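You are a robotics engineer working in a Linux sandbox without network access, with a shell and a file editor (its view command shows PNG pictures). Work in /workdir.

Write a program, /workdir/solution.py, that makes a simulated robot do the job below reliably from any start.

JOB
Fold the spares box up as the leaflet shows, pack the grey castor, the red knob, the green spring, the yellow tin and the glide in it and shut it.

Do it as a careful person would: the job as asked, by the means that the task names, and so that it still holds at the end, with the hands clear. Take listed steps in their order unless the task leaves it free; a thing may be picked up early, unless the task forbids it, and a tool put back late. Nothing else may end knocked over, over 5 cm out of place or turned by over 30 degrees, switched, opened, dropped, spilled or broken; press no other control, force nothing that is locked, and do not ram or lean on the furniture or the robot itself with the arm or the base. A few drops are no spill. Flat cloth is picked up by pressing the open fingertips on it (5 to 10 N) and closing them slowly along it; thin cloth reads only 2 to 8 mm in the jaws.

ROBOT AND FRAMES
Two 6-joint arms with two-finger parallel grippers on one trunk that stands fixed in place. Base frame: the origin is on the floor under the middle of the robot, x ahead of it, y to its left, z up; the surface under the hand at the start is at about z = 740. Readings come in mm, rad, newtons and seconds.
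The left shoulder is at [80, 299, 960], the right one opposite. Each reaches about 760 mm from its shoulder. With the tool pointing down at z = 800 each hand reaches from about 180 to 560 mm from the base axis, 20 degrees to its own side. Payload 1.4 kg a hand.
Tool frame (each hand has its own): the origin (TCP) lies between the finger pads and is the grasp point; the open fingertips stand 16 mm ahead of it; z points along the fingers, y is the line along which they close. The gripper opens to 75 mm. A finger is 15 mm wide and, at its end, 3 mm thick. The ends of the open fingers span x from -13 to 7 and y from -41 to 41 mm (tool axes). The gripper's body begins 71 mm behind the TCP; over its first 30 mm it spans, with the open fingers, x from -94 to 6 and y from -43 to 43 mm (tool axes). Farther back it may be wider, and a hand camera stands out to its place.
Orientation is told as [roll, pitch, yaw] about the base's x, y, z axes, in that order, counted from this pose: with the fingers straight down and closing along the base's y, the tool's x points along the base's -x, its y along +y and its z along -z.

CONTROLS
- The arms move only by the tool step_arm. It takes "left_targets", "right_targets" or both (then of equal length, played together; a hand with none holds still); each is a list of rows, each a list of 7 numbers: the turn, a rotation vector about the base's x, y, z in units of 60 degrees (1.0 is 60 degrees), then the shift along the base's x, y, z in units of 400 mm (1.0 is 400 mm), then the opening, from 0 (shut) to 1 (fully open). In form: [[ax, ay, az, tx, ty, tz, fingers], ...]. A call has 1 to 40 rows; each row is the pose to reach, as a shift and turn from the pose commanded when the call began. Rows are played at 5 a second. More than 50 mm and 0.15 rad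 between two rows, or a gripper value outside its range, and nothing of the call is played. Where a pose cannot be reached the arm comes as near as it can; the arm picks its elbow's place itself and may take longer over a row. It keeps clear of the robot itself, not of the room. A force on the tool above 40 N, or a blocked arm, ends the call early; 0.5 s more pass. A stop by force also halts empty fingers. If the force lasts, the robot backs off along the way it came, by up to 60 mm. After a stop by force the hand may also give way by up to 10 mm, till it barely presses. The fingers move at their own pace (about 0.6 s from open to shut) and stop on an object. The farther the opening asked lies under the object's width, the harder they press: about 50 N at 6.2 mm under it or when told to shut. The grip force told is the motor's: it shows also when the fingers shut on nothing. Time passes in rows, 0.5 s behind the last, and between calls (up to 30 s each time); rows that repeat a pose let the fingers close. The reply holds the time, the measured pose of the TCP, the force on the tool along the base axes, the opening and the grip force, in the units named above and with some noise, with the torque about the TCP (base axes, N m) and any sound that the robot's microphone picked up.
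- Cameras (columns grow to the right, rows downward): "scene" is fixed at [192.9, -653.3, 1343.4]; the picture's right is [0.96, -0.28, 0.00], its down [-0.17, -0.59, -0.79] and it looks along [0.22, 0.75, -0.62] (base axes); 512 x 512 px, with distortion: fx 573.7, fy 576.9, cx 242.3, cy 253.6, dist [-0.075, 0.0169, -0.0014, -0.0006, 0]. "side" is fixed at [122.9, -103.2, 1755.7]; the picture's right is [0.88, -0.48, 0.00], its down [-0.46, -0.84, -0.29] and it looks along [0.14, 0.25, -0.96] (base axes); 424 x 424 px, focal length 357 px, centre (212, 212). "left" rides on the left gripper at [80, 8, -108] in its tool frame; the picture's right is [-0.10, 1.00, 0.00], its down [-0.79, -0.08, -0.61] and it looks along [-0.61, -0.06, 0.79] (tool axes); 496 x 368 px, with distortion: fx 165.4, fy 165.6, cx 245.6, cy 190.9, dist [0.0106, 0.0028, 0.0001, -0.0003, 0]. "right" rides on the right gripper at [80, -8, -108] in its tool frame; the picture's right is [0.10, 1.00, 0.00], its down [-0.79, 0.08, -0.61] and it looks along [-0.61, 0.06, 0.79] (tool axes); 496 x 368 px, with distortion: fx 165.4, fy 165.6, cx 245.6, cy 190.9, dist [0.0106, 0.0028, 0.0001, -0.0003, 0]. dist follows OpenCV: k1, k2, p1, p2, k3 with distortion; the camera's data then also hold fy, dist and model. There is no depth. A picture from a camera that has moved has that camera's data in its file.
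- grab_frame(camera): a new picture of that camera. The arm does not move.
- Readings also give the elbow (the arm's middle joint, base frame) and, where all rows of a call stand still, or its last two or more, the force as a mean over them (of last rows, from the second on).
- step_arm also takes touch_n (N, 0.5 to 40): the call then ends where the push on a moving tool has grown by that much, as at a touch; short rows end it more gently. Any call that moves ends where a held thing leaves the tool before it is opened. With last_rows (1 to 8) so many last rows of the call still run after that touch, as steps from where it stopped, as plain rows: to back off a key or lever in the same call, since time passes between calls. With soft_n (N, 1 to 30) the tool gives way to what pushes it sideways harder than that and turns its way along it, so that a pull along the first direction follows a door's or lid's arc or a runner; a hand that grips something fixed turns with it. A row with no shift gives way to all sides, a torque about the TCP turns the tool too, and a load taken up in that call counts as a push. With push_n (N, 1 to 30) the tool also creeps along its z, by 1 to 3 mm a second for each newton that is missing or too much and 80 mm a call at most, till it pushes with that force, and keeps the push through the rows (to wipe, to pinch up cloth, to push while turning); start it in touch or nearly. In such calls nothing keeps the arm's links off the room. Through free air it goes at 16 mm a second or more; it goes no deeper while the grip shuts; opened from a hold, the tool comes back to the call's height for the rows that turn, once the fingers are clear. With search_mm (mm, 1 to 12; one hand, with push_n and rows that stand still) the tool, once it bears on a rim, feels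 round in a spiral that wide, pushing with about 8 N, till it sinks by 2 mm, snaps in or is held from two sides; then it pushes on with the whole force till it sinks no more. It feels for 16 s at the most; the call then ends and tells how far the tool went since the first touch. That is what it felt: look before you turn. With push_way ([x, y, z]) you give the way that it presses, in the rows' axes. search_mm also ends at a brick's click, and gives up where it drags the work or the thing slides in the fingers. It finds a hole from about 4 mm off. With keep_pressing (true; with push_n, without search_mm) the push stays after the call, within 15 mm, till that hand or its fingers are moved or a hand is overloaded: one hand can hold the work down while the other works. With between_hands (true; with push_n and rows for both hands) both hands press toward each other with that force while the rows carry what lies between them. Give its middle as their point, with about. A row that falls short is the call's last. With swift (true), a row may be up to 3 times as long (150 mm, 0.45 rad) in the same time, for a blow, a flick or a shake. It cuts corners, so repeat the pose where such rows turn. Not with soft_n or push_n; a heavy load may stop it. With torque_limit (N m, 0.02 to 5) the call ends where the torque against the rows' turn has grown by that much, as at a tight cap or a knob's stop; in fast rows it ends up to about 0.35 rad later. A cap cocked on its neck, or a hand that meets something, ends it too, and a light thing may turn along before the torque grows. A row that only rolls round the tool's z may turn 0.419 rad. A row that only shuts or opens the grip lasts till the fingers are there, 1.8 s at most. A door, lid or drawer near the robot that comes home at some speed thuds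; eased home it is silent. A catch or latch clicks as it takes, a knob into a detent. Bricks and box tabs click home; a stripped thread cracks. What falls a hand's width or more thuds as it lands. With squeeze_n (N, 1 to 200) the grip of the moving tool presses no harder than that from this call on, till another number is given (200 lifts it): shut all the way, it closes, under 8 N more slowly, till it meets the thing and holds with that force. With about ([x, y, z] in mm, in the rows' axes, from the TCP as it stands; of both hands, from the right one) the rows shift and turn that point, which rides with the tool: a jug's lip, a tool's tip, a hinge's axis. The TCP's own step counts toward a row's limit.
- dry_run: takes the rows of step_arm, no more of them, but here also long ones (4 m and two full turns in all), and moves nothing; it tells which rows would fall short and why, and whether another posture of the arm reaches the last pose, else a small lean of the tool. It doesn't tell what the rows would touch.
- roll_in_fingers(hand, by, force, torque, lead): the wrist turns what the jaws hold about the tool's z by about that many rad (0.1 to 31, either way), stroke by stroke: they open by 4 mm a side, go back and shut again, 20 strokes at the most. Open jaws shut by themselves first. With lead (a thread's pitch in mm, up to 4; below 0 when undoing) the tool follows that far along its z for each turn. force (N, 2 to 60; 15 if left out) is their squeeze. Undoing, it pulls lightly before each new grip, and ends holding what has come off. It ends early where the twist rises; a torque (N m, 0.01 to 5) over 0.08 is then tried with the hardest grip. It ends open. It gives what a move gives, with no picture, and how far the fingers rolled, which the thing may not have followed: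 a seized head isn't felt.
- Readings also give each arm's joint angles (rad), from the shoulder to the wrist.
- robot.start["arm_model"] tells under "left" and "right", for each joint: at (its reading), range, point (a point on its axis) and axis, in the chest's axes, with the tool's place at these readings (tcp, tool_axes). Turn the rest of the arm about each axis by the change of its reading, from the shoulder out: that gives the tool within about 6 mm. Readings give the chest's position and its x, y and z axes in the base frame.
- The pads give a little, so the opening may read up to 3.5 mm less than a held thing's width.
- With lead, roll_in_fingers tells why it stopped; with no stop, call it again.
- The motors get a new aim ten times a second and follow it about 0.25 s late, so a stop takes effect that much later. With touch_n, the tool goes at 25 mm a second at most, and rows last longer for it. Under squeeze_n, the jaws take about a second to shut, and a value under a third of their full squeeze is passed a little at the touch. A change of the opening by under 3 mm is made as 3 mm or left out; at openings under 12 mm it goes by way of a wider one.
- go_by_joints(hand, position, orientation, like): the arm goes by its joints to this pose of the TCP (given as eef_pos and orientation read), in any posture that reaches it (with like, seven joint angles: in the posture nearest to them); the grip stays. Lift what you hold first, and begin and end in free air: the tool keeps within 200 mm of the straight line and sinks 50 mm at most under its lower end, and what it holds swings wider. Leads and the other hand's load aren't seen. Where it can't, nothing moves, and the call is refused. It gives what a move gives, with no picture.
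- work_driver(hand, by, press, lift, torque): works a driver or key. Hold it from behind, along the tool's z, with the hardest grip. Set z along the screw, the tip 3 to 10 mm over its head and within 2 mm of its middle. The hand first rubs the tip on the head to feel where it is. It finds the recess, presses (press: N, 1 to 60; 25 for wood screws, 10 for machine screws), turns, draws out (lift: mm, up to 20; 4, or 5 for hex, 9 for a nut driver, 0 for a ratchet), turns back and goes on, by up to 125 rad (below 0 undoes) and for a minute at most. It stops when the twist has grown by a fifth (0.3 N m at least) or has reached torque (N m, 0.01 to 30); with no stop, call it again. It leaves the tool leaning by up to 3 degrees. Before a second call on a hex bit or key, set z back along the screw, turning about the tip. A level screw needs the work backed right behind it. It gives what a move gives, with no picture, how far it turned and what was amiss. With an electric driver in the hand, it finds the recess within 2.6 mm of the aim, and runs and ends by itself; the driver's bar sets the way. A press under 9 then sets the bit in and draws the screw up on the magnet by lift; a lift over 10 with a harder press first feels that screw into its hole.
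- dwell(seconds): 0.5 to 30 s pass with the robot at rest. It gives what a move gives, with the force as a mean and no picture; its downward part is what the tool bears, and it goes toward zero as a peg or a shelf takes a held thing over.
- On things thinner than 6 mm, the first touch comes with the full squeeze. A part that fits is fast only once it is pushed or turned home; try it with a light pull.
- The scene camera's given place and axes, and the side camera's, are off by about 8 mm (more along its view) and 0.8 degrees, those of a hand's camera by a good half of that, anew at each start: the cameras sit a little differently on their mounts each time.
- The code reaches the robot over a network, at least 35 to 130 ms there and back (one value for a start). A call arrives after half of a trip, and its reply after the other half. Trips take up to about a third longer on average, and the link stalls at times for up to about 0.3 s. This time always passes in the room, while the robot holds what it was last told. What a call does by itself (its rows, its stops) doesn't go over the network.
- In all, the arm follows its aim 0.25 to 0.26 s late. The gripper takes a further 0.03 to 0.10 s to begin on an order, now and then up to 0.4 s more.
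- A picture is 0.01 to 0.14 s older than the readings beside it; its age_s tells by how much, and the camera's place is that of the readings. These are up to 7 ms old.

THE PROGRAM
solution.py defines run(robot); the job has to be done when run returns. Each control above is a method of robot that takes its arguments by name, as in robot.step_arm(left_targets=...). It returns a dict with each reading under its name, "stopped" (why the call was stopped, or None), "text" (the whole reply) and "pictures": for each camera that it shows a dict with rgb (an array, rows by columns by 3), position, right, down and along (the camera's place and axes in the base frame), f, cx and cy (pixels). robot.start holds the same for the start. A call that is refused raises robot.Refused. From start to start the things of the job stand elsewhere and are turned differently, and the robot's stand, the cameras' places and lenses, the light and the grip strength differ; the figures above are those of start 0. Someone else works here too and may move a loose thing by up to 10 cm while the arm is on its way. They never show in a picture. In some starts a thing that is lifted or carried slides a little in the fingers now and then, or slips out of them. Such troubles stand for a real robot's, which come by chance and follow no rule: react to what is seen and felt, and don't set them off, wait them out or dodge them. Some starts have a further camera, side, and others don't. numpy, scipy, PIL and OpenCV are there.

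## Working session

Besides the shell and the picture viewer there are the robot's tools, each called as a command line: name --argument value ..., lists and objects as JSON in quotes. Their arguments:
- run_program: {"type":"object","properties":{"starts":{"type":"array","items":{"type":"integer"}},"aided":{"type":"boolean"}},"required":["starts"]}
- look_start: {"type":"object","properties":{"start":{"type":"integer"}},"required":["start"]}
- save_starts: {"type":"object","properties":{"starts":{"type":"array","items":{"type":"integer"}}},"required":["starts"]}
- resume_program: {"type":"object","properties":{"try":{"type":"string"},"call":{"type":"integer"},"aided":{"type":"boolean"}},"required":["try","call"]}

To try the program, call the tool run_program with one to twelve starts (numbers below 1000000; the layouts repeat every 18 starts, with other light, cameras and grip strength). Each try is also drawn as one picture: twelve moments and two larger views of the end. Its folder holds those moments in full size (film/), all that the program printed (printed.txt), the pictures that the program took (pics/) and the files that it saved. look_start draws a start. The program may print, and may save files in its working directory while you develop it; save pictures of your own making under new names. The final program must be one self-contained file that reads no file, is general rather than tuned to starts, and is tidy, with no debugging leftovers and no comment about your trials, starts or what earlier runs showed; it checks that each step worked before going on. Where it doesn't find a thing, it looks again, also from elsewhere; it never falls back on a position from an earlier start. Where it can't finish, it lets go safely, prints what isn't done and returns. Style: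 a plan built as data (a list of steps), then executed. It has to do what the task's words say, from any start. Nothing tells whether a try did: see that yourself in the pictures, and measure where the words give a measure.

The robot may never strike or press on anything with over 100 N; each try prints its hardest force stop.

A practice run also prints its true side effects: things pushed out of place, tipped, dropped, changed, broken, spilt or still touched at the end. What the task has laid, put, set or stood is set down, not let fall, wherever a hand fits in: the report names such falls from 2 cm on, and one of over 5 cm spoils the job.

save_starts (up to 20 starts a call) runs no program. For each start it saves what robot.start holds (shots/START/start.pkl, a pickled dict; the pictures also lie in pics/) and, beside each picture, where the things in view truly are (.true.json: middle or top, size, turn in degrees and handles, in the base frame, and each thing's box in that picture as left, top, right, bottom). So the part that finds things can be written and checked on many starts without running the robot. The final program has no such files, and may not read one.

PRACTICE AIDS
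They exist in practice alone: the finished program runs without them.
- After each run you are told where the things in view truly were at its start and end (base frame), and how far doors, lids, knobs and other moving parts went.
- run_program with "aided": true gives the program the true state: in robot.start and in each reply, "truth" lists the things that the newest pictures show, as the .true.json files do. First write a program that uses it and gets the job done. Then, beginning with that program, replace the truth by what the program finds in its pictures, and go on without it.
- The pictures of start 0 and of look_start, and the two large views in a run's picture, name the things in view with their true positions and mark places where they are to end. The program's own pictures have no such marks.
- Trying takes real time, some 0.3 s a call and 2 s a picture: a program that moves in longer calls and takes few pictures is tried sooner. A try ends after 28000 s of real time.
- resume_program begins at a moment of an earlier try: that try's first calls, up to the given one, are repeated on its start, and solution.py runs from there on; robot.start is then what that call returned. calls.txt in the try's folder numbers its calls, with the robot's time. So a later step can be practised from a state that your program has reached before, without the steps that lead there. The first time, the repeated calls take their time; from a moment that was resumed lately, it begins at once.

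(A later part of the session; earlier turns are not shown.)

```bash
cd /workdir; cat src/f_fold.py
```

```text
from e_move import *
# ---------------------------------------------------------------- folding

FLAT = panel_frames({})
AT_FRONT = (*FRONT, *FRONT_EARS, 'left tab', 'right tab', 'base')
OVERLAP = 12  # by which the fingertips reach past the edge of a panel that they push


def free_edge(name):
    """The middle and half the length of a panel's free edge, along its crease."""
    corners = apply(inverse(crease_frame(name)), vec(*PANELS[name].corners.T, 0))
    ends = corners[corners[:, 0] > PANELS[name].width - 0.5, 1]
    return ends.mean(), np.ptp(ends) / 2


def outward(angle):
    """Direction of a panel that is folded by this angle, and the normal of its outer face."""
    c, s = np.cos(rad(angle)), np.sin(rad(angle))
    return vec(c, 0, s), vec(s, 0, -c)


def overhang(R):
    """By how many degrees the fingers lean over an edge that they push towards -x."""
    return np.degrees(np.arctan((stands_out(R, [-1, 0, 0], 25) - stands_out(R, [-1, 0, 0], 5)) / 21))


class Folder(Mover):
    """The strokes that fold the card."""

    def hinge(self, name):
        return self.belief.box() @ FLAT[name] @ crease_frame(name)

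    def cracking(self, name):
        """One open finger pins the card beside a crease; the other grips the flap's edge and tips it up."""
        width, (middle, half) = PANELS[name].width, free_edge(name)
        span, lying = OPEN - 5, self.lying()

        def moves(arm, options):
            along, flip, lean, most = options.T
            F = self.hinge(name)

            def move(tilt, opening, height=0, down=0, inward=0, lift=0, **more):
                at = vec(np.where(lean * flip < 0, 5, -7) * (lean != 0), -flip * opening / 2, TIP[2])
                R = spin(1, -rad(tilt)) @ spin(0, rad(lean)) @ hand(-90 * flip)
                return Move(F @ place(R, vec(width - span, along, HALF + height), at), opening,
                            times(F[:3, :3], vec(-inward, 0, -down)), F[:3, 1] * -lift * opening, at,
                            touches=lying, **more)

            press = arm.firmest(move(0, OPEN).pose, move(0, OPEN).at)
            cost = abs(along - middle) / 100 + abs(lean) / 20 + (19 - press) / 3 + (47 - most) / 25
            tips = [move(most * u, span, 0, press - k, 4 + 4 * k, 4 * k, grip=22)
                    for u, k in zip(np.linspace(0.06, 1, 10), np.minimum(1, np.arange(1, 11) / 4))]
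            return [move(-3, OPEN, 50, cost=cost), move(-3, OPEN, 14, step=12), move(-3, OPEN, 0, step=3), move(-3, OPEN, 0, 8, lift=-3),
                    move(-3, OPEN, 0, press, lift=-3), move(-3, span, 0, press, 4, -3, grip=22, pause=5), *tips,
                    move(most, OPEN, 0, press - 4), move(0, OPEN), move(0, OPEN, 60)]

        if name == 'inner':
            return Stroke(grid(range(-24, 25, 12), (-1, 1), range(-24, 25, 8), [47]), moves)
        return Stroke(grid(middle + np.linspace(-1, 1, 5) * (half - 12), (-1, 1), range(-24, 25, 8), (27, 37, 47)), moves)

    def crack(self, name):
        arm, moves, _ = self.begin(self.cracking(name))
        for retry in range(3):
            outwards = rigid(p=2.5 * retry * self.hinge(name)[:3, 0])
            *land, press, grip = [replace(m, pose=outwards @ m.pose, torque=m.torque * (1 + 2 * retry)) for m in moves[1:6]]
            self.follow(arm, land)
            self.play()
            self.note('touch', arm)
            self.follow(arm, [press, grip])
            self.play(squeeze_n=12)
            self.note('gripped', arm)
            if arm.width > 53 or retry == 2:
                break
            self.follow(arm, [replace(press, pause=2), land[1]])
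        self.follow(arm, moves[6:-1])
        self.play()
        self.follow(arm, moves[-1:])
        self.play(squeeze_n=UNLIMITED)
        self.end(None)

    def pushing(self, root, name, folds, R, along, yields, overlap, share=0.85):
        """The shut fingers bear on a panel's edge or outer face while the crease `yields` gives way."""
        F, frames = self.hinge(root), panel_frames(self.belief.folds() | folds)
        to_root = inverse(frames[PANELS[root].parent] @ crease_frame(root))
        panel, crease = (to_root @ frames[n] @ crease_frame(n) for n in (name, yields))
        angle = (np.degrees(np.arctan2(panel[2, 0], panel[0, 0])) + 90) % 360 - 90
        edge = apply(panel, [PANELS[name].width, 0, -HALF])
        way, normal = outward(np.maximum(angle, 90 + np.degrees(np.arcsin(R[..., 0, 2]))))
        tip = edge - (min(overlap, edge[2] + 1) if angle < 90 else overlap) * way + stands_out(R, -normal)[..., None] * normal + vec(0, along, 0)
        lever = edge - overlap * outward(angle)[0] * (angle > 85) - crease[:3, 3]
        slope = (np.degrees(np.arctan2(lever[2], lever[0])) + 90) % 360 - 90
        radial, across = outward(slope)
        need = share * crease_moment(yields, folds[yields] + 3, self.belief.folds()[yields]) / np.linalg.norm(lever)
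        slant = np.clip(90 + overhang(R) - slope - 22, 0, 62)
        force = -need * (across + np.tan(rad(slant))[..., None] * radial)
        return Move(F @ place(R, tip), 0, times(F[:3, :3], force), folds=folds, touches=(name,), step=12)

    def folding_over(self, name, angle):
        """A raised flap is pushed over until it nearly lies on its neighbour, so that it springs back upright."""
        middle, half = free_edge(name)

        def moves(arm, options):
            along, R = options.T[0], hand(*options.T[1:])
            rest, away = max(self.belief.folds()[name], 6), self.hinge(name)[:3, 0]
            path = [self.pushing(name, name, {name: a}, R, along, name, OVERLAP) for a in np.linspace(rest, angle, 9)]
            cost = abs(along - middle) / 150 + (np.maximum(overhang(R) + 12, 0) / 16) ** 2 + np.hypot(*options.T[2:]) / 80
            return [clear(path[0], 9 * away + 65 * UP, cost=cost), clear(path[0], 9 * away + 8 * UP, step=20),
                    clear(path[0], 9 * away, step=4), *path]

        options = grid(middle + np.linspace(-1, 1, 5) * (half - 12), range(-90, 91, 30), (-24, -12, 0, 12), (-20, 0, 20))
        return Stroke(options[overhang(hand(*options.T[1:])) < 24], moves)

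    def drive(self, arm, holder, path, angles, lead=15):
        """Push along a path of moves no faster than the card follows; returns the angle that was reached."""
        tips, forces = np.array([apply(move.pose, move.at) for move in path]), np.array([move.force for move in path])
        sizes = np.linalg.norm(forces, axis=1)
        reached, goal, share, stuck, pull = angles[0], 0, 1.0, 0, np.zeros(3)
        self.follow(arm, [replace(path[0], force=forces[0] / 2, step=3, pause=1)], holder)
        for tried in range(int(np.ptp(angles) / 8) + 6):
            self.play()
            here = apply(arm.pose(), arm.at)
            now = np.argmin(np.linalg.norm(tips - here, axis=1) + 99 * (abs(angles - reached) > 60))
            gained, reached, stray = angles[now] - reached, angles[now], here - tips[now]
            self.note(f'   {reached:.0f} s{share:.1f} {np.round(apply(inverse(self.belief.box()), tips[now]))}', arm)
            stuck = (stuck + 1) * (gained < 2 and tried > 0)
            if reached > angles[-1] - 2 or stuck > 3:
                break
            if tried:
                share = np.clip(share + np.interp(gained / lead, [0.1, 0.6, 1, 1.5, 2.5], [0.3, 0, 0, -0.3, -0.55]), 0.4, 2.2)
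            if 60 < reached < 100 and gained > lead / 2:
                share = min(share, 0.8)
            if reached > 80:
                pull = capped(pull - 0.5 * arm.force_for(stray), 3.5)
            else:
                pull = min(share - 1, 1) * 2.5 * UP * (share > 1)
            goal, soon = max(goal, np.argmin(abs(angles - reached - lead))), min(now + 4, len(path) - 1)
            ahead = tips[goal] + stray * np.interp(reached, [65, 90], [0.8, 0]) - here
            force, soft = share * sizes[goal] / sizes[soon] * forces[soon] + pull, arm.softness(arm.plan, arm.at)
            scale = min(1, 26 / np.linalg.norm(force + np.linalg.solve(soft, ahead)), 90 / np.linalg.norm(ahead + soft @ force))
            pose = place(path[goal].pose[:3, :3], here + scale * ahead, arm.at)
            self.follow(arm, [replace(path[goal], pose=pose, force=scale * force, step=8)], holder)
        self.play()
        self.note('*driven', arm)
        return reached

    def holding_for(self, name):
        """Where to hold the card while this flap is folded over."""
        def beside(work):
            return apply(crease_frame(name), [-90, work[0], 0])[:2]

        if name.endswith('side'):
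            return self.holding(np.array([-55, -25, 5]) * PANELS[name].way[0], (-62, -30, 0, 30, 62), beside)
        if name == 'flap':
            return self.holding((-60, -30, 0, 30, 60), (160, 175, 190), beside)
        return self.holding(np.array([-60, -30, 0]) * PANELS[name].way[0], (142, 170, 200, 230, 260), beside)

    def slip_under(self, arm, move, away):
        """Feel for the table beside a flap's edge, and skim over it to this move's pose; returns how much higher that is."""
        self.follow(arm, [replace(clear(move, 7 * away), force=-3 * UP, step=4, pause=1)])
        self.play()
        self.note('landed', arm)
        skim = (1.5 - arm.lag()[2]) * UP
        self.follow(arm, [clear(move, 7 * away + skim), replace(clear(move, skim), force=-3.5 * away, step=3, pause=1)])
        self.play()
        self.note('#skimmed', arm)
        return max(skim[2], 0)

    def fold_over(self, name, angle):
        arm, moves, holder = self.begin(self.folding_over(name, angle), self.holding_for(name))
        local, away = inverse(self.hinge(name)) @ moves[0].pose, self.hinge(name)[:3, 0]
        rest = max(self.belief.folds()[name], 6)

        def at(a, overlap=OVERLAP + 4 * (rest > 40), share=1.0):
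            share *= np.interp(a, [50, 100, 130, 145], [1, 0.55, 0.55, 1 if name in SIDES else 0.55])
            return self.pushing(name, name, {name: a}, local[:3, :3], apply(local, TIP)[1], name, overlap, share)

        self.follow(arm, moves[:3], holder)
        if rest < 30:
            low, width = max(rest - 6, 6), PANELS[name].width
            overlap = width * np.sin(rad(low)) + 1
            angles = np.arange(low + np.degrees(self.slip_under(arm, at(low, overlap), away) / width), 70, 1.0)
            reached = self.drive(arm, holder, [at(a, overlap) for a in angles], angles)
            rest = max(rest, rest_after(reached))
            self.follow(arm, [at((rest + reached) / 2, overlap, 0.3), clear(at(rest, overlap), 7 * away),
                              clear(at(rest), 7 * away, step=4)], holder)
        angles = np.arange(rest, angle + 1, 1.0)
        reached = self.drive(arm, holder, [at(a) for a in angles], angles)
        back = np.linspace(reached, rest_after(reached) - 8, 4)[1:]
        self.follow(arm, [*[at(a, share=u) for a, u in zip(back, (0.4, 0.15, 0))], clear(at(back[-1]), 8 * away + 45 * UP)], holder)
        self.play()
        self.end(holder)
        self.belief.expect_folds({name: rest_after(reached + 2)}, 6)

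    def turning_ear(self, name, angle):
        """The ear is pinched from above and rolled round its upright crease, nearly on to the side wall."""
        s, t = PANELS[PANELS[name].parent].way[0], PANELS[name].way[1]

        def moves(arm, options):
            depth, flip, tilt, lean = options.T
            box, rest, back = self.belief.box(), self.belief.folds()[name], rest_after(angle)

            def move(a, opening=3, height=0, load=0.0, **more):
                yaw = rad(90 * t + s * t * a)
                point = vec(96.6 * s + 41 * np.cos(yaw), 73.3 * t + 41 * np.sin(yaw), WALL - depth + height)
                force = load / 2 / 41 * s * t * vec(-np.sin(yaw), np.cos(yaw), 0)
                return Move(box @ place(spin(2, yaw) @ hand(flip, tilt, lean), point), opening, box[:3, :3] @ force,
                            load / 2 * s * t * UP, folds={name: a}, touches=(name,), grip=3 * (opening == 3), **more)

            cost = (20 - depth) / 30 + abs(tilt) / 100 + abs(lean) / 20
            return [move(rest, 40, 50, cost=cost), move(rest, 36, step=12), move(rest, pause=4),
                    *[move(a, load=crease_moment(name, a, rest)) for a in np.linspace(rest, angle, 9)[1:]],
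                    move(angle, load=crease_moment(name, angle, rest), pause=6),
                    move((angle + back) / 2, load=60), move(back), move(back, 22, pause=2), move(back, 22, 50)]

        return Stroke(grid((14, 20), (0, 180), (-24, -12, 0, 12), (-9, 0, 9)), moves)

    def holding_anywhere(self):
        return self.holding((-50, 0, 50), (-165, -105, -40, 0, 40, 105, 165), lambda work: (0, 0))

    def turn_ear(self, name, angle):
        arm, moves, holder = self.begin(self.turning_ear(name, angle), self.holding_anywhere())
        for part in (moves[:3], moves[3:-4]):
            self.follow(arm, part)
            self.play()
            self.note('ear', arm)
            if arm.width < 1.0:
                raise Trouble(f'the {name} is not in the fingers')
        behind = np.degrees(rotvec(arm.plan[:3, :3] @ arm.pose()[:3, :3].T)[2]) * np.sign(moves[-5].torque[2])
        self.follow(arm, moves[-4:])
        self.play()
        self.end(holder, 7)
        self.belief.expect_folds({name: rest_after(angle - 2 - max(behind, 0))}, 3)

    def straddle(self, options, inner, opening, height, down=0, outside=3, **more):
        """One finger outside the standing front wall and the other on the inner wall, which is folded this far."""
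        along, flip, lean = options.T
        R = spin(0, rad(lean)) @ hand(90 * flip)
        pose = self.hinge('front') @ place(R, vec(outside - opening / 2, along, height + stands_out(R, -UP, 4)))
        return Move(pose, opening, -down * UP, folds=dict(zip(FRONT, (90, 90, inner))), touches=AT_FRONT, **{'step': 12} | more)

    def rolling_front(self):
        """One finger raises the front and rolls the inner wall over; then both squeeze the double wall at its foot."""
        span = 52

        def moves(arm, options):
            along, flip, lean = options.T
            away, R = self.hinge('front')[:3, 0], spin(0, rad(lean)) @ hand(90 * flip)
            front, top, inner = rest = [max(self.belief.folds()[name], 0) for name in FRONT]
            straddle, cost = functools.partial(self.straddle, options), abs(along) / 100 + abs(lean) / 25

            def lift(angles, yields='front', overlap=16, share=0.85):
                move = self.pushing('front', 'inner', dict(zip(FRONT, angles)), R, along, yields, overlap, share)
                return replace(move, pose=rigid(p=away * span / 2) @ move.pose, opening=span, touches=AT_FRONT,
                               at=vec(0, flip * span / 2, TIP[2]), step=16)

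            def unhook(angle):
                move = self.pushing('front', 'front', {'front': angle}, R, along, 'front', 14)
                return replace(move, pose=rigid(p=-away * OPEN / 2) @ move.pose, opening=OPEN, touches=AT_FRONT,
                               at=vec(0, -flip * OPEN / 2, TIP[2]))

            squeeze = [straddle(70, 28, 8), straddle(80, 19, 10), straddle(90, 10, 14, grip=10, pause=4),
                       straddle(90, 26, 8, pause=2), straddle(90, 26, 85)]
            if self.rolled():
                return [straddle(90, 40, 100, outside=12, cost=cost), straddle(90, 40, 30, outside=12), *squeeze]
            roll = [straddle(25, span, 38, 7, outside=10, pause=1), straddle(35, 44, 27, 6), straddle(50, 39, 17, 7),
                    straddle(60, 37, 5, 8, pause=1), *squeeze]
            if front > 35 and inner > 48:  # the inner wall lies hooked over the ears
                return [clear(unhook(front), 12 * away + 70 * UP, cost=cost), clear(unhook(front), 12 * away),
                        *map(unhook, np.linspace(front, 90, 4)), straddle(25, OPEN, 42), *roll]
            first = lift(rest)
            path = [clear(first, 12 * away + 70 * UP, cost=cost), clear(first, 12 * away + 8 * UP, step=20),
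                    clear(first, 12 * away, step=4), replace(first, step=4)]
            if front < 15:
                front, low = 22, lift((22, top, inner), overlap=8)
                path += [*[lift((a, top + 7, inner + 6), overlap=8) for a in (8, 18, 30, 42, 54)],
                         lift((36, top + 3, inner + 3), overlap=8, share=0.3), clear(low, 5 * away),
                         clear(lift((22, top, inner)), 5 * away, step=4)]
            return [*path, *[lift((a, top + 7, inner + 6)) for a in np.linspace(front + 8, 90, 6)],
                    *[lift((90, a, max(15, inner)), 'top') for a in (30, 45, 60) if a > top + 7],
                    straddle(0, span, 62, 4, outside=10, pause=1), *roll]

        return Stroke(grid((-20, 0, 20), (-1, 1), range(-24, 25, 8)), moves)

    def rolled(self):
        folds = self.belief.folds()
        return folds['front'] > 75 and folds['top'] + folds['inner'] > 150

    def holding_base(self):
        """A hold on the base that stays well clear of the back ears, which a touch would leave standing out."""
        return self.holding((-50, -25, 0, 25, 50), (35, 55), lambda work: (0, 0), folds=dict.fromkeys(BACK_EARS, 108))

    def sink(self, arm, holder, above, move):
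        """Go down to a pose against the spring of the card, in line; if stuck, try again from above and harder."""
        pull = np.zeros(3)
        for harder in (0, 4, 8):
            pull = capped(pull + 0.6 * arm.force_for(arm.lag() * [1, 1, 0]) * [1, 1, 0], 6)
            self.follow(arm, [replace(above, force=above.force + pull), replace(move, force=move.force + pull - harder * UP)], holder)
            self.play()
            self.note('*sunk', arm)
            if arm.lag()[2] > -8:
                return
        raise Trouble('the fingers do not get down beside the front wall')

    def roll_front(self):
        rolled = self.rolled()
        arm, moves, holder = self.begin(self.rolling_front(), self.holding_base())
        self.follow(arm, moves[:2 if rolled else -9], holder)
        self.play()
        self.note('*over', arm)
        if not rolled:
            self.sink(arm, holder, *moves[-10:-8])
            self.follow(arm, moves[-8:-6], holder)
            self.play()
            self.sink(arm, holder, *moves[-7:-5])
        self.follow(arm, moves[-5:-3], holder)
        for height in (0, 3, 3, 7):
            if caught := self.squeeze_front(arm, replace(moves[-3], pose=shift(0, 0, height) @ moves[-3].pose)):
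                break
            self.follow(arm, [replace(moves[-4], pause=2), clear(moves[-4], 14 * UP, pause=2)])
        self.follow(arm, moves[-2:-1], holder)
        self.play()
        self.follow(arm, moves[-1:], holder)
        self.play(squeeze_n=UNLIMITED)
        self.end(holder)
        self.belief.expect_folds(dict.fromkeys(FRONT, 90), 2)
        return caught

    def squeeze_front(self, arm, move):
        """Squeeze the double wall, pull it down and ease off; it widens if its tabs have found their slots."""
        self.follow(arm, [move])
        self.play(squeeze_n=UNLIMITED)
        self.note('*rolled', arm)
        tight = arm.width
        arm.go(shift(0, 0, -8) @ arm.plan, -11 * UP)
        for squeeze in (12, 7, 4, 2):
            arm.wait(2)
            self.play(squeeze_n=squeeze)
        self.note('*eased', arm)
        return self.clicks > 0 or 0.35 < arm.width - tight < 3

    def press_top(self, x, y):
        """Press on the box from above at this place."""
        arm, moves, _ = self.begin(self.holding([x], [y], None, on_wall=True))
        self.follow(arm, moves)
        arm.wait(3)
        self.play()
        self.note('*pressed', arm)
        arm.rise(40)
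        self.play()
        self.end(None)
```

```bash
cd /workdir; cat src/g_lid.py src/h_job.py
```

```text
from f_fold import *
# ---------------------------------------------------------------- the lid

SPAN = 72  # opening with which one finger bears on the lid and the other reaches behind the back wall


class Lidder(Folder):
    def lifting_lid(self):
        """A wing is pinched and led up, so that the lid no longer lies on the table."""
        def moves(arm, options):
            number, along, flip, lean, slip = options.T
            s, folds, box = 1 - 2 * number, self.belief.folds(), self.belief.box()

            def move(back, lid, opening=3, height=0, up=0, **more):
                bent = {'back': back, 'lid': lid}
                frames = panel_frames(folds | bent)
                pose = box @ self.pinch(WINGS, (number, s * along, flip, s * (lean - slip * (back + lid))), 26 + height, bent)
                return Move(pose, opening, up * (box @ frames['lid'])[:3, 2], folds=bent, touches=WINGS,
                            grip=3 * (opening == 3), **more)

            rest = rest_after(52)
            return [move(0, 0, 34, 50, cost=abs(lean + 30) / 40 + slip), move(0, 0, 34, step=12), move(0, 0, pause=3),
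                    move(14, 8, up=2), move(33, 11, up=2.5), move(52, 12, up=2.5, pause=8),
                    move(rest, 1), move(rest, 1, 30, pause=2), move(rest, 1, 30, 50)]

        return Stroke(grid((0, 1), (190, 205, 220), (-1, 1), (-40, -30, -20, -10), (0, 0.25, 0.5)), moves)

    def tray_hold(self):
        return self.holding((-50, -25, 0, 25, 50), (-30, -10, 15), lambda work: (0, 15), leans=(0, 28, 38))

    def lift_lid(self):
        arm, moves, holder = self.begin(self.lifting_lid(), self.tray_hold())
        self.follow(arm, moves[1:3], holder)
        self.play(squeeze_n=10)
        self.note('wing', arm)
        self.follow(arm, moves[3:6], holder)
        self.play()
        self.note('*lifted', arm)
        self.follow(arm, moves[6:-1], holder)
        self.play()
        self.follow(arm, moves[-1:], holder)
        self.play(squeeze_n=UNLIMITED)
        self.end(holder)
        self.belief.expect_folds({'back': rest_after(52), 'lid': 1}, 5)

    def on_lid(self, R, along, back, lid, deepest=80, share=1.0, span=0):
        """The foremost finger bears on the lid from behind, the nearer its crease the farther it has come over."""
        overlap = np.interp(back + lid, [70, 115], [28, deepest])
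        move = self.pushing('back', 'lid', {'back': back, 'lid': lid}, R, along, 'back' if back < 89 else 'lid', overlap, share)
        behind = np.sign(move.pose[..., :3, 1] @ self.hinge('back')[:3, 0]) * span / 2
        return replace(move, pose=move.pose @ shift(0, behind, 0), opening=span, at=vec(0, -behind, TIP[2]),
                       touches=('back', 'lid', 'flap'), step=20)

    def swinging_lid(self, last, deepest, span=0):
        """The lid is pushed until the back wall stands, and on until the lid's crease is at `last`."""
        folds = self.belief.folds()
        start, upright = np.array([folds['back'], folds['lid']]), np.array([90, min(last, 22 + folds['lid'])])
        path = [*np.linspace(start, upright, 7), *np.linspace(upright, (90, last), 3)[1:]]

        def moves(arm, options):
            along, R = options.T[0], hand(*options.T[1:])
            away, pushes = self.hinge('back')[:3, 0], [self.on_lid(R, along, *angles, deepest, span=span) for angles in path]
            cost = abs(along) / 100 + abs(options.T[3]) / 80 + (overhang(R) + 25) ** 2 / 2000
            return [clear(pushes[0], 40 * away + 55 * UP, cost=cost), clear(pushes[0], 34 * away, step=15),
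                    replace(pushes[0], step=5), *pushes[1:]]

        if span:
            return Stroke(grid((-30, 0, 30), (-90, 90), [-42], (-20, -10, 0, 10, 20)), moves)
        options = grid((-30, 0, 30), range(-90, 91, 30), (-42, -30, -18), (-20, 0, 20))
        return Stroke(options[overhang(hand(*options.T[1:])) < 5], moves)

    def raise_back(self):
        arm, moves, holder = self.begin(self.swinging_lid(22, 28), self.tray_hold())
        self.follow(arm, moves[1:], holder)
        arm.wait(8)
        self.play()
        self.note('*back up', arm)
        self.follow(arm, [replace(move, force=move.force * u) for move, u in zip(moves[-3:4:-1], (0.6, 0.3, 0, 0))], holder)
        arm.go(rigid(p=20 * self.hinge('back')[:3, 0] + 60 * UP) @ arm.plan)
        self.play()
        self.end(holder)
        self.belief.expect_folds({'back': 44, 'lid': 6}, 6)

    def tucking(self, lid):
        """The fingertips fold the flap under the lid, which stands at this angle, and lead it down into the box."""
        rest, reach = min(self.belief.folds()['flap'], 60), 28

        def moves(arm, options):
            along, R, box = options.T[0], hand(*options.T[1:]), self.belief.box()

            def move(lid, flap, more=(0, 0, 0)):
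                folds = {'back': 90, 'lid': lid, 'flap': flap}
                F, hinge = (panel_frames(folds)[name] @ crease_frame(name) for name in ('flap', 'lid'))
                point, inward = apply(F, [reach, 0, -HALF]), F[:3, 2]
                tip = point + vec(along, 0, 0) - stands_out(R, inward)[..., None] * inward
                way = hinge[:3, 3] - point  # a push straight at the lid's crease leaves the lid where it is
                force = way * (0.3 + 0.35 * crease_moment('flap', flap, rest) / reach) / (way @ inward) + more
                return Move(box @ place(R, tip), 0, box[:3, :3] @ force, folds=folds, touches=('flap', 'lid'), step=7)

            def beside(move, y, z, **more):
                return clear(move, box[:3, :3] @ [0, y, z], step=16, **more)

            first, last = move(lid, rest), move(76, 114, (0, 1, -2))
            return [beside(first, -34, 28, cost=abs(along) / 60 + abs(options.T[2]) / 60), beside(first, -10, 20), first,
                    *[move(lid, flap) for flap in (80, 100, 114, 114, 114)], move(69, 114, (0, 1, -2)), last,
                    beside(last, -26, 14), beside(last, -45, 50)]

        return Stroke(grid((-30, 0, 30), range(-135, 181, 45), (-15, 0, 15), (32, 42)), moves)

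    def steer(self, paths, extra):
        """Play the arms' moves one by one; a hand that has stayed behind adds to its `extra` push.

        The first hand's rear finger keeps the box from sliding away under the push of the second hand.
        """
        for moves in zip(*paths.values()):
            ways = [move.force / (np.linalg.norm(move.force) + 1e-6) for move in moves]
            first, *rest = [replace(move, force=capped(move.force + extra[arm] * way, 19)) for arm, move, way in zip(paths, moves, ways)]
            brace = sum(move.force for move in rest) * np.array([-0.8, -0.8, 0])
            lever = times(first.pose[:3, :3], first.at * [0, -2, 0])
            for arm, move in zip(paths, [replace(first, force=first.force + brace, torque=np.cross(lever, brace)), *rest]):
                self.follow(arm, [move])
            self.play()
            for arm, move, way in zip(paths, moves, ways):
                extra[arm] += 0.7 * max(way @ arm.lag() - 1.5, 0) / max(way @ arm.softness(arm.plan, arm.at) @ way, 0.8)
                self.note('#' * (arm is list(paths)[0]) + f'steer {[round(v) for k, v in move.folds.items() if k in ("lid", "flap")]}', arm)

    def lid_under(self, arm, move):
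        """The angle of the lid, told by how far the finger on it is from where this move has it."""
        hinge = self.belief.box() @ panel_frames(move.folds)['lid'] @ crease_frame('lid')
        here, there = (apply(inverse(hinge) @ pose, move.at) for pose in (arm.pose(), move.pose))
        return move.folds['lid'] + np.degrees((here[2] - there[2]) / there[0])

    def flap_is_in(self, arm, lid):
        """Look whether the flap of the nearly shut lid is behind the front wall, or sticks out over it."""
        self.belief.expect_folds({'lid': lid, 'flap': 58}, 4)
        for pose in self.telling_views(arm, ['flap'])[:1]:
            self.travel(arm, pose, 0).wait(2)
            self.play()
        return self.likeliest([self.picture(arm)], [{'flap': 180 - lid}])['flap'] > 60

    def wall_hold(self):
        return self.holding((-40, 0, 40), (-71,), lambda work: (0, -71), on_wall=True, leans=(32, 42))

    def lid_swing(self):
        """The swing that begins the shutting; a lid that is bent already is pushed near its crease, or its wings catch."""
        rest = self.belief.folds()['lid']
        return self.swinging_lid(max(38, rest + 8), 80 if rest < 25 else 120, SPAN)

    def shut_lid(self):
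        """One hand brings the lid down while the other tucks its flap in behind the front wall."""
        arm, moves, tucker = self.begin(self.lid_swing(), self.wall_hold())
        local = inverse(self.hinge('back')) @ moves[0].pose
        near, hold, half, down, low, shut = (
            self.on_lid(spin(1, rad(min(56 - lid, 0))) @ local[:3, :3], apply(local, TIP)[1], 90, lid, 93 - 0.2 * lid, share, SPAN)
            for lid, share in ((50, 0.5), (58, 0.5), (69, 1.2), (76, 1.2), (82, 1.2), (92, 1.6)))
        self.follow(arm, moves[1:], tucker)
        self.play()
        self.end(tucker, 0)
        self.belief.expect_folds(moves[-1].folds, 4)
        option = self.chosen(self.tucking(60), arms=[tucker])[1]
        for _ in range(3):
            extra = {arm: 0.0, tucker: 0.0}
            self.travel(tucker, self.tucking(60).moves(tucker, option)[0].pose)
            self.play()
            self.steer({arm: [near, hold, hold]}, extra)
            _, above, *tuck, off, away = self.tucking(self.lid_under(arm, hold) + 2).moves(tucker, option)
            self.follow(tucker, [above])
            self.steer({arm: [hold] * (len(tuck) - 2) + [half, down], tucker: tuck}, extra)
            self.follow(tucker, [off, away])
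            self.steer({arm: [low, low]}, extra)
            lid = self.lid_under(arm, low)
            if self.flap_is_in(tucker, lid) and lid > 76:
                break
        self.steer({arm: [shut] * 3}, extra)
        arm.rise(70)
        self.play()
        self.end(None)
        self.belief.expect_folds({'back': 88, 'lid': 92, 'flap': 85}, 3)
from g_lid import *
# ---------------------------------------------------------------- the job


@contextlib.contextmanager
def despite(what):
    """Tell of a trouble in this block, and go on."""
    try:
        yield
    except Trouble as trouble:
        print(f'{what}: {trouble}')


def guesses(angles):
    return [dict(zip(angles, row)) for row in grid(*angles.values())]


class Job(Lidder):
    """The steps of the plan. Each does the next thing that its goal still needs and says whether the goal is met."""

    doubts = in_the_way = ()
    surveyed = False

    def angle(self, name):
        return self.belief.folds()[name]

    def short_of(self, names, least):
        return sorted((name for name in names if self.angle(name) < least), key=lambda name: self.angle(name) < 7)

    def check(self):
        self.inspect(self.doubts)

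    def find_things(self):
        self.survey()
        self.surveyed = True
        return True

    def stand_up(self, names, over, least):
        """Fold flaps so far over that they spring back to at least this angle."""
        def strokes(job, name):
            cost = job.choose(job.cracking(name))[0] if job.angle(name) < 7 else 0
            job.belief.expect_folds({name: max(job.angle(name), 14)}, 1)
            return cost if cost == np.inf else cost / 2 + job.choose(job.folding_over(name, over), job.holding_for(name))[0]

        if self.short_of(names, least):
            name = self.pick(self.short_of(names, least), strokes, 2.9)
            rest, ears = self.angle(name), [ear for ear in EARS if PANELS[ear].parent == name]
            angle = min(max(over, rest + 78), 172)
            self.doubts = [guesses({name: np.arange(0, 42 if rest < 7 else rest_after(angle) + 9, 5)}),
                           *[guesses({ear: range(-45, 1, 5)}) for ear in ears]]
            if rest < 7:
                self.crack(name)
            else:
                self.fold_over(name, angle)
            self.check()
        return not self.short_of(names, least)

    def loosen_front(self):
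        """Tip the front's free edge off the table while there is room for that."""
        self.make_room(lambda job: job.choose(job.cracking('inner'))[0], 1.5)
        self.doubts = [[{'top': a, 'inner': a * 0.6} for a in range(0, 20, 2)]]
        self.crack('inner')
        self.check()
        return self.angle('top') + self.angle('inner') / 2 > 4

    def ear_turn(self, name):
        """The cost of turning an ear in, in one go or two, and how far to turn it first."""
        rest, hold = self.angle(name), self.holding_anywhere()
        best = self.choose(self.turning_ear(name, 162), hold)[0] - 0.5, 162
        for first in (90, 130, 55) if best[0] > 2.4 and rest < 15 else ():
            cost = self.choose(self.turning_ear(name, first), hold)[0]
            if cost < best[0]:
                self.belief.x[Belief.FOLDS[CREASES.index(name)]] = rest_after(first)
                best = min(best, (max(cost, self.choose(self.turning_ear(name, 162), hold)[0]), first))
                self.belief.x[Belief.FOLDS[CREASES.index(name)]] = rest
        return best

    def turn_ears_in(self, names):
        if self.short_of(names, 80):
            name = self.pick(self.short_of(names, 80), lambda job, name: job.ear_turn(name)[0], 2.9)
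            self.doubts = [guesses({name: range(-45, 94, 8)})]
            self.turn_ear(name, self.ear_turn(name)[1])
        return not self.short_of(names, 80)

    def build_front(self):
        self.make_room(lambda job: job.choose(job.rolling_front(), job.holding_base())[0], 2.4)
        self.doubts = [[dict(zip(FRONT, (front, *bends))) for front in range(0, 60, 8)
                        for bends in ((8, 5), (22, 8), (36, 14), (46, 32), (68, 32), (55, 64))]]
        if not self.rolled():
            self.clicks = 0
        if self.clicks or self.roll_front():
            for along in (0, -50, 50):
                self.press_top(along, -71)
                if self.clicks:
                    break
        self.check()
        return self.clicks > 0 and self.rolled()

    def lid_work(self):
        """The cost of the hardest stroke that is still to be made with the lid."""
        costs = []
        if self.angle('back') + self.angle('lid') < 14:
            costs.append(self.choose(self.lifting_lid(), self.tray_hold())[0])
            self.belief.expect_folds({'back': 20}, 1)
        if self.angle('back') < 35 and sum(costs) < np.inf:
            costs.append(self.choose(self.swinging_lid(22, 28), self.tray_hold())[0])
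            self.belief.expect_folds({'back': 44, 'lid': 6}, 1)
        if sum(costs) < np.inf:
            costs.append(self.choose(self.lid_swing(), self.wall_hold())[0])
        return max(costs)

    def stand_back(self):
        if not self.turn_ears_in(self.in_the_way):
            return False
        self.make_room(Job.lid_work, 3)
        before, self.doubts = self.angle('back'), [guesses({'back': range(0, 70, 5), 'lid': range(0, 43, 7)})]
        if before + self.angle('lid') < 14:
            self.lift_lid()
        elif before < 35:
            self.raise_back()
        self.check()
        if self.angle('back') < min(before + 8, 35):  # an ear that has swung out blocks the wall
            self.in_the_way = BACK_EARS
            self.belief.expect_folds(dict.fromkeys(BACK_EARS, 78), 1)
        return self.angle('back') > 35

    def put_in(self, name):
        self.doubts = ()
        if self.handled:
            self.find_again()
        if name not in self.packed:
            self.pack(name)
        return name in self.packed

    def close_up(self):
        self.doubts = [guesses({'back': range(0, 91, 10), 'lid': range(0, 61, 10), 'flap': (25, 55)})
                       + guesses({'back': [90], 'lid': (72, 79, 86), 'flap': [95]})]
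        if self.angle('back') + self.angle('lid') < 160:
            self.make_room(Job.lid_work, 3.5)
            self.shut_lid()
            self.check()
        if self.angle('back') + self.angle('lid') > 160:
            self.press_top(0, -45)
            self.check()
        return self.angle('back') + self.angle('lid') > 174

    def let_go(self):
        """Set down what is carried, take the hands off the work and draw them back."""
        for arm in self.arms:
            arm.rows = []
        for arm in self.arms:
            if arm.load and arm.width > 4:
                with despite('putting back'):
                    self.travel(arm, shift(0, 0, 60) @ arm.load.pose).go(arm.load.pose, step=8).wait(2)
                    self.play()
            arm.load, arm.bulk = None, 0.0
            arm.go(arm.pose()).wait(3, min(arm.width + 20, OPEN) if arm.width > 1 else 0)
        with despite('opening the hands'):
            self.play(squeeze_n=UNLIMITED)
        for arm in 2 * sorted(self.arms, key=lambda arm: -arm.plan[2, 3]):
            with despite('backing off'):
                self.back_off(arm)
        for arm in 2 * sorted(self.arms, key=lambda arm: arm.side * arm.plan[1, 3]):
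            with despite('drawing back'):
                self.park(arm)

    def back_off(self, arm):
        """A short move, upwards if it can, that gains most room from the work and the other arm."""
        ways = grid((-30, 0, 30), (-30, 0, 30), (0, 20, 45))
        q = arm.joints(rigid(p=ways * np.linspace(0.25, 1, 4)[:, None, None]) @ arm.plan)
        room = np.array([self.clearances(arm, each, arm.width) for each in q])
        cost = np.exp(-np.clip(room, -4, 3)).sum((0, 2)) + np.linalg.norm(ways - 20 * UP, axis=1) / 200
        arm.go(rigid(p=ways[cost.argmin()]) @ arm.plan, step=10)
        self.play()

    def recover(self):
        """After a trouble: hands off, and a fresh look at the box and the spares."""
        for arm in self.arms:
            if gap(arm.plan, arm.home)[0] > 25:
                arm.mishaps.append(arm.q)
        self.let_go()
        if self.surveyed:
            self.belief.loosen(6)
            self.check()
        if self.handled:
            self.find_again()

    def find_again(self):
        """Look for the spare that was last handled or missed."""
        lenses = self.views(self.FIRST_VIEWS)
        self.fit(lenses)
        self.seek([self.handled], lenses)
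        if self.angle('front') > 80 and self.in_box(self.handled):
            self.packed.append(self.handled)
        self.handled = None


@dataclass
class Step:
    what: str
    action: callable
    arguments: tuple = ()
    tries: int = 5


PLAN = [Step('find the blank and the spares', Job.find_things),
        Step('fold the side walls up', Job.stand_up, (SIDES, 152, 84), 12),
        Step('lift the edge of the front', Job.loosen_front),
        Step('turn the four ears in', Job.turn_ears_in, (EARS,), 14),
        Step('raise the front and roll the inner wall in till its tabs click', Job.build_front, tries=7),
        Step('fold the wings up', Job.stand_up, (WINGS, 168, 87), 12),
        Step('fold the flap up', Job.stand_up, (('flap',), 108, 48), 7),
        Step('raise the back wall', Job.stand_back, tries=10),
        *[Step(f'pack the {name}', Job.put_in, (name,), 7) for name in ('grey castor', 'red knob', 'green spring', 'yellow tin', 'glide')],
        Step('shut the lid', Job.close_up)]


def perform(job, step):
    """Work at a step until its goal is met; says whether it was."""
    for _ in range(step.tries):
        try:
            if step.action(job, *step.arguments):
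                return True
        except Trouble as trouble:
            print(f'{step.what}: {trouble}')
            with despite('looking again'):
                job.recover()
    return False


def run(robot):
    job = Job(robot)
    for number, step in enumerate(PLAN):
        if not perform(job, step):
            print('Not done: ' + '; '.join(step.what for step in PLAN[number:]))
            break
    job.let_go()
```

```bash
cd /workdir; cat dev/harness.py; echo ------; cat solution.py; echo -----; cat tmp/sol_dev.py; echo ----; cat tmp/h3.py; cat tmp/ed.py
```

```text
import sys; sys.path.insert(0,'/workdir/src')
import pickle,glob,time,os,traceback
from h_job import *
np.set_printoptions(precision=1,suppress=True,linewidth=160)
def draw(lens,frames,scale=2):
    im=cv2.resize(np.clip(lens.image[...,::-1],0,255).astype('u1'),None,fx=scale,fy=scale,interpolation=cv2.INTER_CUBIC)
    P=edge_points(frames);P=P[P[:,2]>20];P=P[cast(frames,P/P[:,2:])>P[:,2]-1]
    for u in (lens.pixels(P) if len(P) else []): cv2.circle(im,tuple(np.clip(np.round((u+.5)*scale-.5),-9999,9999).astype(int)),1,(255,0,0),-1)
    return im
SHORT=lambda k:k[11:].replace('left ','L').replace('right ','R').replace(' wall','').replace('wall ','').replace('lid ','').replace('front ear','fe').replace('back ear','be')
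I=lambda v:np.round(v).astype(int)
yaw_of=lambda T:np.degrees(np.arctan2(T[1,0],T[0,0]))
class DevMixin:
    calls=0;truth={};verbose=True;now=0;echo=False;quiet=False;watch=None;seen={}
    def log(s,*a):
        if s.quiet: return
        t=' '.join(map(str,(s.calls,*a)))
        if s.echo: print(t)
        if s.echo!='only':
            with open('log.txt','a') as f: f.write(t+'\n')
    def call(s,control,**kw):
        r=getattr(s.robot,control)(**kw);s.calls+=1
        if 'truth' in r and control=='grab_frame':
            s.truth=dict(s.truth,**{t['name']:t for t in r['truth']})
        if control!='grab_frame':
            s.truth={}
            extra=[l for l in r['text'].split('\n') if l and not l.startswith(('time_s','left_','right_','chest','left joints allow','right joints allow','stops so far'))]
            if extra or r['stopped']: s.log('!!',str(r['stopped'])[:90],*([str(extra)[:230]] if not r['stopped'] else [(a,I(r[a+'_force']),np.round(r[a+'_joint angles'],2).tolist()) for a in ('left','right') if a in r['stopped']]))
            s.now=r['time_s']
        return r
    def picture(s,arm):
        lens=super().picture(arm);lens.n=s.calls;return lens
    def adopt(s,lenses,share,belief,poses,least=0.45):
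        x0=s.belief.x.copy();ok=super().adopt(lenses,share,belief,poses,least)
        for lens in lenses:
            V=inverse(lens.pose)@s.belief.box()
            cv2.imwrite(f'v{lens.n:03d}.jpg',draw(lens,{k:V@T for k,T in panel_frames(s.belief.folds()).items()}))
        s.log('  fit',ok,[l.n for l in lenses],'%.2f'%share,'d',(s.belief.x-x0)[:3]*[1,1,57.3]);return ok
    def chosen(s,stroke,hold=None,arms=None):
        t=time.time();c,ch=s.choose(stroke,hold,arms)
        s.log('choose',stroke.moves.__qualname__.split('.')[1],round(c,2),*((ch[0].name,ch[1],ch[2]) if ch else ()),f'{time.time()-t:.1f}s')
        if ch is None: raise NoRoom('no room for the hands')
        return ch
    def plan_carry(s,name,*a):
        t=time.time();c=super().plan_carry(name,*a);s.log('plan_carry',name,c[0].name,c[1],len(c[2].options),f'{time.time()-t:.1f}s');return c
    def route(s,arm,goal,opening):
        t=time.time();r=super().route(arm,goal,opening);t=time.time()-t
        if t>2.5 or r is None or getattr(s,'routes',0): s.log('route',arm.name,r and [(len(l),*I(chain(arm.side,l[-1])[2][:3,3]).tolist()) for l in r],f'{t:.1f}s')
        return r
    def drive(s,*a,**k):
        n=s.calls;r=super().drive(*a,**k);s.log('  drive',round(a[3][0]),'->',round(r),'of',round(a[3][-1]),s.calls-n,'calls');return r
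    def telling_views(s,arm,creases):
        t=time.time();r=super().telling_views(arm,creases);T=inverse(s.belief.box())@r[0];s.log('  view',arm.name,len(r),I(T[:3,3]),round(yaw_of(T@rigid(DOWN))),f'{time.time()-t:.1f}s');return r
    def effort(s,strokes,goal,without=()):
        c=super().effort(strokes,goal,without);s.efforts.append('%.0f,%.0f,%.0f:%.1f%s'%(*goal*[1,1,57.3],c,'*'*len(without)));return c
    def make_room(s,strokes,easy):
        s.efforts=[];t=time.time()
        try: super().make_room(strokes,easy)
        finally: s.log('room',len(s.efforts),*(s.efforts if len(s.efforts)<7 else s.efforts[:3]+s.efforts[-3:]),f'{time.time()-t:.0f}s')
    def pick(s,names,strokes,easy):
        s.efforts=[];t=time.time();n=super().pick(names,strokes,easy);s.log('pick',n,*s.efforts[:4],f'{time.time()-t:.0f}s');return n
    def shift_box(s,way):
        s.log('shift',*[I(w*[1,1,57.3]) for w in way]);super().shift_box(way)
    def slide(s,way):
        s.log('slide');super().slide(way)
    def set_aside(s,name,*a):
        s.log('aside',name);super().set_aside(name,*a)
    def sight(s,arm,name):
        match=Spare.match;sc=[]
        def spy(sp,lens,*a,**k):
            r=match(sp,lens,*a,**k);sc.append('%.2f'%r[0]);cv2.imwrite(f's{lens.n:03d}.jpg',np.clip(lens.image[...,::-1],0,255).astype('u1'));return r
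        Spare.match=spy
        try: d=super().sight(arm,name)
        finally: Spare.match=match;s.log('  score',*sc)
        s.log('  sight',name,'%.1f'%d,s.spare_error(name));return d
    def spare_error(s,name):
        t=s.truth.get(name+' wheels' if 'castor' in name else name);b=s.truth.get('spares box');p=s.spares[name].pose
        if p is None: return 'none'
        o=f'{I(p[:2,3])}/{yaw_of(p):.0f}'
        if t: o+=f" true {I(t['centre'])}"
        if name in s.truth: o+=f"/{(s.truth[name]['yaw']+90):.0f} tilt {s.truth[name]['tilt']}"
        return o
    def inspect(s,guesses=()):
        try: return super().inspect(guesses)
        finally: s.log('B',s.believed());s.log('T',s.true('scene',*['side']*('side' in s.robot.start['pictures'])) if s.aided else '')
    def turn_ear(s,*a):
        super().turn_ear(*a);s.log('B',s.believed());s.log('T',s.true('scene',*['side']*('side' in s.robot.start['pictures']),'left','right') if s.aided else '')
    def check_load(s,arm,name):
        s.log('  load',arm.width);super().check_load(arm,name)
    @property
    def aided(s): return 'truth' in s.robot.start
    def true(s,*cams):
        for c in cams*s.aided: s.call('grab_frame',camera=c)
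        T=dict(s.truth);b=T.get('spares box',{})
        for side in ('left','right'):
            e=T.get(f'spares box {side} front ear',T.get(f'spares box {side} back ear'))
            if b and e and f'spares box {side} side' not in T:
                p=spin(2,-rad(b['yaw']))@(np.array(e['centre'])-b['centre'])
                if abs(e['now'])<5: T[f'spares box {side} side~']={'now':np.degrees(np.arctan2(p[2],abs(p[0])-96.6))}
        return ' '.join(map(str,[*I(b.get('centre',[0,0])[:2]),b.get('yaw'),*(['tilt',b['tilt']] if b.get('tilt') else []),*[f"{SHORT(k)}={t['now']:.0f}" for k,t in sorted(T.items()) if k.startswith('spares') and 'now' in t and abs(t['now'])>=.8]]))
    def believed(s):
        x=s.belief.x;return f'{x[0]:.0f} {x[1]:.0f} {np.degrees(x[2]):.1f} '+' '.join(sorted(f"{SHORT('spares box '+k)}={v:.0f}" for k,v in s.belief.folds().items() if abs(v)>1.8))
    def note(s,what,arm):
        B=s.belief.box()
        s.log(what,I(apply(inverse(B)@arm.pose(),arm.at)),'plan',I(apply(inverse(B)@arm.plan,arm.at)),'w%.1f'%arm.width,I(B[:3,:3].T@arm.push[:3]),'F',I(-B[:3,:3].T@arm.force),s.true(arm.name,'scene') if what[0]=='*' else s.true('scene') if what[0]=='#' else '')
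    def save(s):
        d={k:v for k,v in s.__dict__.items() if k!='robot'};pickle.dump(d,open(f'state{s.calls}.pkl','wb'))
    @classmethod
    def resume(cls,robot,run,call):
        s=cls.__new__(cls);s.__dict__=pickle.load(open(glob.glob(f'/workdir/runs/{run}*/state{call}.pkl')[0],'rb'));s.robot=robot;[a.__dict__.setdefault('mishaps',[]) for a in s.arms];s.belief.__dict__.setdefault('tips',{n:([],[]) for n in Belief.ARM});return s
    def work(s,first=None,last=99,tries=99,limit=999,stop=(0,1)):
        t0=time.time()
        for k in range(getattr(s,'step',0) if first is None else first,min(last+1,len(PLAN))):
            step=PLAN[k];s.step=k;s.save();s.log('=====',k,step.what,'t=%.0f'%s.now,'real=%.0f'%(time.time()-t0))
            for _ in range(min(tries,step.tries)):
                try:
                    if getattr(s,step.action.__name__)(*step.arguments): break
                except Exception as e:
                    s.log('TROUBLE' if isinstance(e,Trouble) else 'CRASH',str(e)[:70],[f'{x.name}:{x.lineno}' for x in traceback.extract_tb(e.__traceback__)][1:6])
                    try: s.recover()
                    except Exception as e: s.log('TROUBLE again',e,[f'{x.name}:{x.lineno}' for x in traceback.extract_tb(e.__traceback__)][1:6])
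                if time.time()-t0>limit*60: break
            else:
                s.log('FAILED');print('failed at',k,step.what)
                if k in stop: break
            if time.time()-t0>limit*60: s.log('TIMEUP');print('time up at',k);break
            if k==0:
                for n in s.spares: s.log(n,s.spare_error(n))
        s.step=k+1;s.save();s.let_go();s.log('END','t=%.0f'%s.now,'real=%.0f'%(time.time()-t0),'cpu=%.0f'%time.process_time(),s.true('scene'))
class Dev(DevMixin,Job): pass
class Fake:
    """offline robot: goes where it is told"""
    class Refused(Exception): pass
    def __init__(s):
        s.start={'pictures':pickle.load(open('/workdir/shots/0/start.pkl','rb'))['pictures']}
        for n,side in (('left',1),('right',-1)):
            s.start.update({n+'_orientation':[0,0,0],n+'_eef_pos':[300,320*side,946],n+'_force':[0,0,0],n+'_width':75})
class Trace:
    """plays a few moves at a time and logs both hands"""
    every=1;tracing=False;cam='scene'
    def follow(s,arm,moves,holder=None):
        if not s.tracing: return super().follow(arm,moves,holder)
        for k in range(0,len(moves),s.every):
            super().follow(arm,moves[k:k+s.every],holder);s.play(**getattr(s,'opts',{}))
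            B=s.belief.box();tip=lambda a:apply(inverse(B)@a.pose(),a.at);bead=lambda a:apply(a.foot(a.calibration),arm_beads(a.side,a.bent_joints()+a.calibration[:6],a.width))
            m=moves[k:k+s.every][-1];o=s.other(arm)
            s.log([round(v) for v in m.folds.values()],I(tip(arm)),I(tip(arm)-apply(inverse(B)@arm.plan,arm.at)),'w%.0f'%arm.width,'F',I(-B[:3,:3].T@arm.force),I(B[:3,:3].T@arm.push[:3]),*(('H',I(tip(o)),I(-B[:3,:3].T@o.force),'g%.0f'%arm_gap(bead(arm),bead(o)[None])[0]) if o.push.any() else ()),s.true(s.cam if s.cam else arm.name).replace('.0',''))
class TDev(Trace,Dev): pass
def brief(f):
    def g(robot):
        try: f(robot)
        except Exception as e:
            print('EXC',repr(e)[:200],[f'{x.name}:{x.lineno}' for x in traceback.extract_tb(e.__traceback__)][1:9])
    return g
------
import sys; sys.path.insert(0,'/workdir/dev')
from harness import *
class P(Dev):
    data=[];tag=''
    def call(s,control,**kw):
        s.last=r=super().call(control,**kw);return r
    def play_some(s,options):
        out=super().play_some(options);r=s.last
        for a in s.arms:
            s.data.append((s.tag,s.calls,a.name,a.aim.copy(),a.told.copy(),np.array(r[a.name+'_force']),np.array(r[a.name+'_ft_torque']),np.array(r[a.name+'_joint angles']),a.push.copy(),r['stopped'],a.heading.copy(),len(a.rows)))
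        return out
    def tour(s):
        for p,yaw in (((330,260,900),0),((420,200,860),-40),((300,330,880),50),((330,260,900),0)):
            for a in s.arms: a.go(place(hand(yaw*a.side),np.multiply(p,[1,a.side,1]))).wait(2)
            s.play()
@brief
def run(robot):
    J=P(robot);L,R=J.arms
    try:
        J.tag='survey';J.survey()
        J.tag='tour';J.tour()
        def down(a,p,f): a.go(place(hand(0),np.multiply(p,[1,a.side,1])+[0,0,30]),opening=0).go(place(hand(0),np.multiply(p,[1,a.side,1])),[0,0,-f],step=6).wait(2)
        for k,(busy,how) in enumerate(((0,'force'),(1,'force'),(0,'left'),(1,'left'))):
            J.tag=f'hold{k}';down(L,(420,110,744),11);J.play();down(R,(420,-150,744),5);J.play()
            J.tag=f'stop{k}'
            try:
                if how=='force':
                    R.go(R.plan,[0,0,-55]).wait(3)
                    if busy: L.wait(3)
                    J.play()
                else:
                    R.rise(20);J.play()
                    R.go(shift(0,0,-30)@R.plan,step=4)
                    if busy: L.wait(3)
                    J.play(touch_n=6)
            except Trouble as e: J.log('T',e)
            J.tag=f'after{k}'
            for a in J.arms: a.wait(2)
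            J.play()
            for a in J.arms: a.go(a.pose()).rise(60)
            J.play()
            J.tag=f'tour{k}';J.tour()
    finally: pickle.dump(J.data,open('aim.pkl','wb'))
-----
import sys; sys.path.insert(0,'/workdir/dev')
from harness import *
@brief
def run(robot):
    if robot.start['time_s']>1:
        J=Dev.resume(robot,'067_start50',611);J.work(first=13,last=13,tries=1)
    else:
        Dev(robot).work(limit=62)
----
from g3 import *
import e_find
W=pickle.load(open('/workdir/tmp/worlds.pkl','rb'))
for d in (sorted(glob.glob('/workdir/runs/06[78]_*'))+sorted(glob.glob('/workdir/runs/072_*')))[int(sys.argv[1])::2]:
    run=d.split('/')[-1];w=W[int(d.split('start')[1])%18];out=[]
    def spy(l,n):
        L=orig(l,n);T=inverse(w['leaflet'])@L;out.append((len(l),*I(T[:2,3]).tolist(),round(yaw_of(T))));return L
    orig=e_find.__dict__.setdefault('orig',e_find.find_leaflet);e_find.find_leaflet=spy
    try:
        J=replay(run);J.seek=lambda n,l:0;J.survey()
    except Exception as e: out.append(repr(e)[:60])
    print(run,*out,flush=True)
def path(p):
    p=p if p.endswith('.py') else p+'.py'
    return '/workdir/src/'+p if '/' not in p else '/workdir/'+p
def sub(p,*pairs):
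    p=path(p);s=open(p).read()
    for a,b in zip(pairs[::2],pairs[1::2]):
        assert a in s,(p,a)
        s=s.replace(a,b)
    open(p,'w').write(s)
def between(p,a,b,new):
    p=path(p);s=open(p).read();i=s.index(a);j=s.index(b,i) if b else len(s)
    open(p,'w').write(s[:i]+new+s[j:])
```

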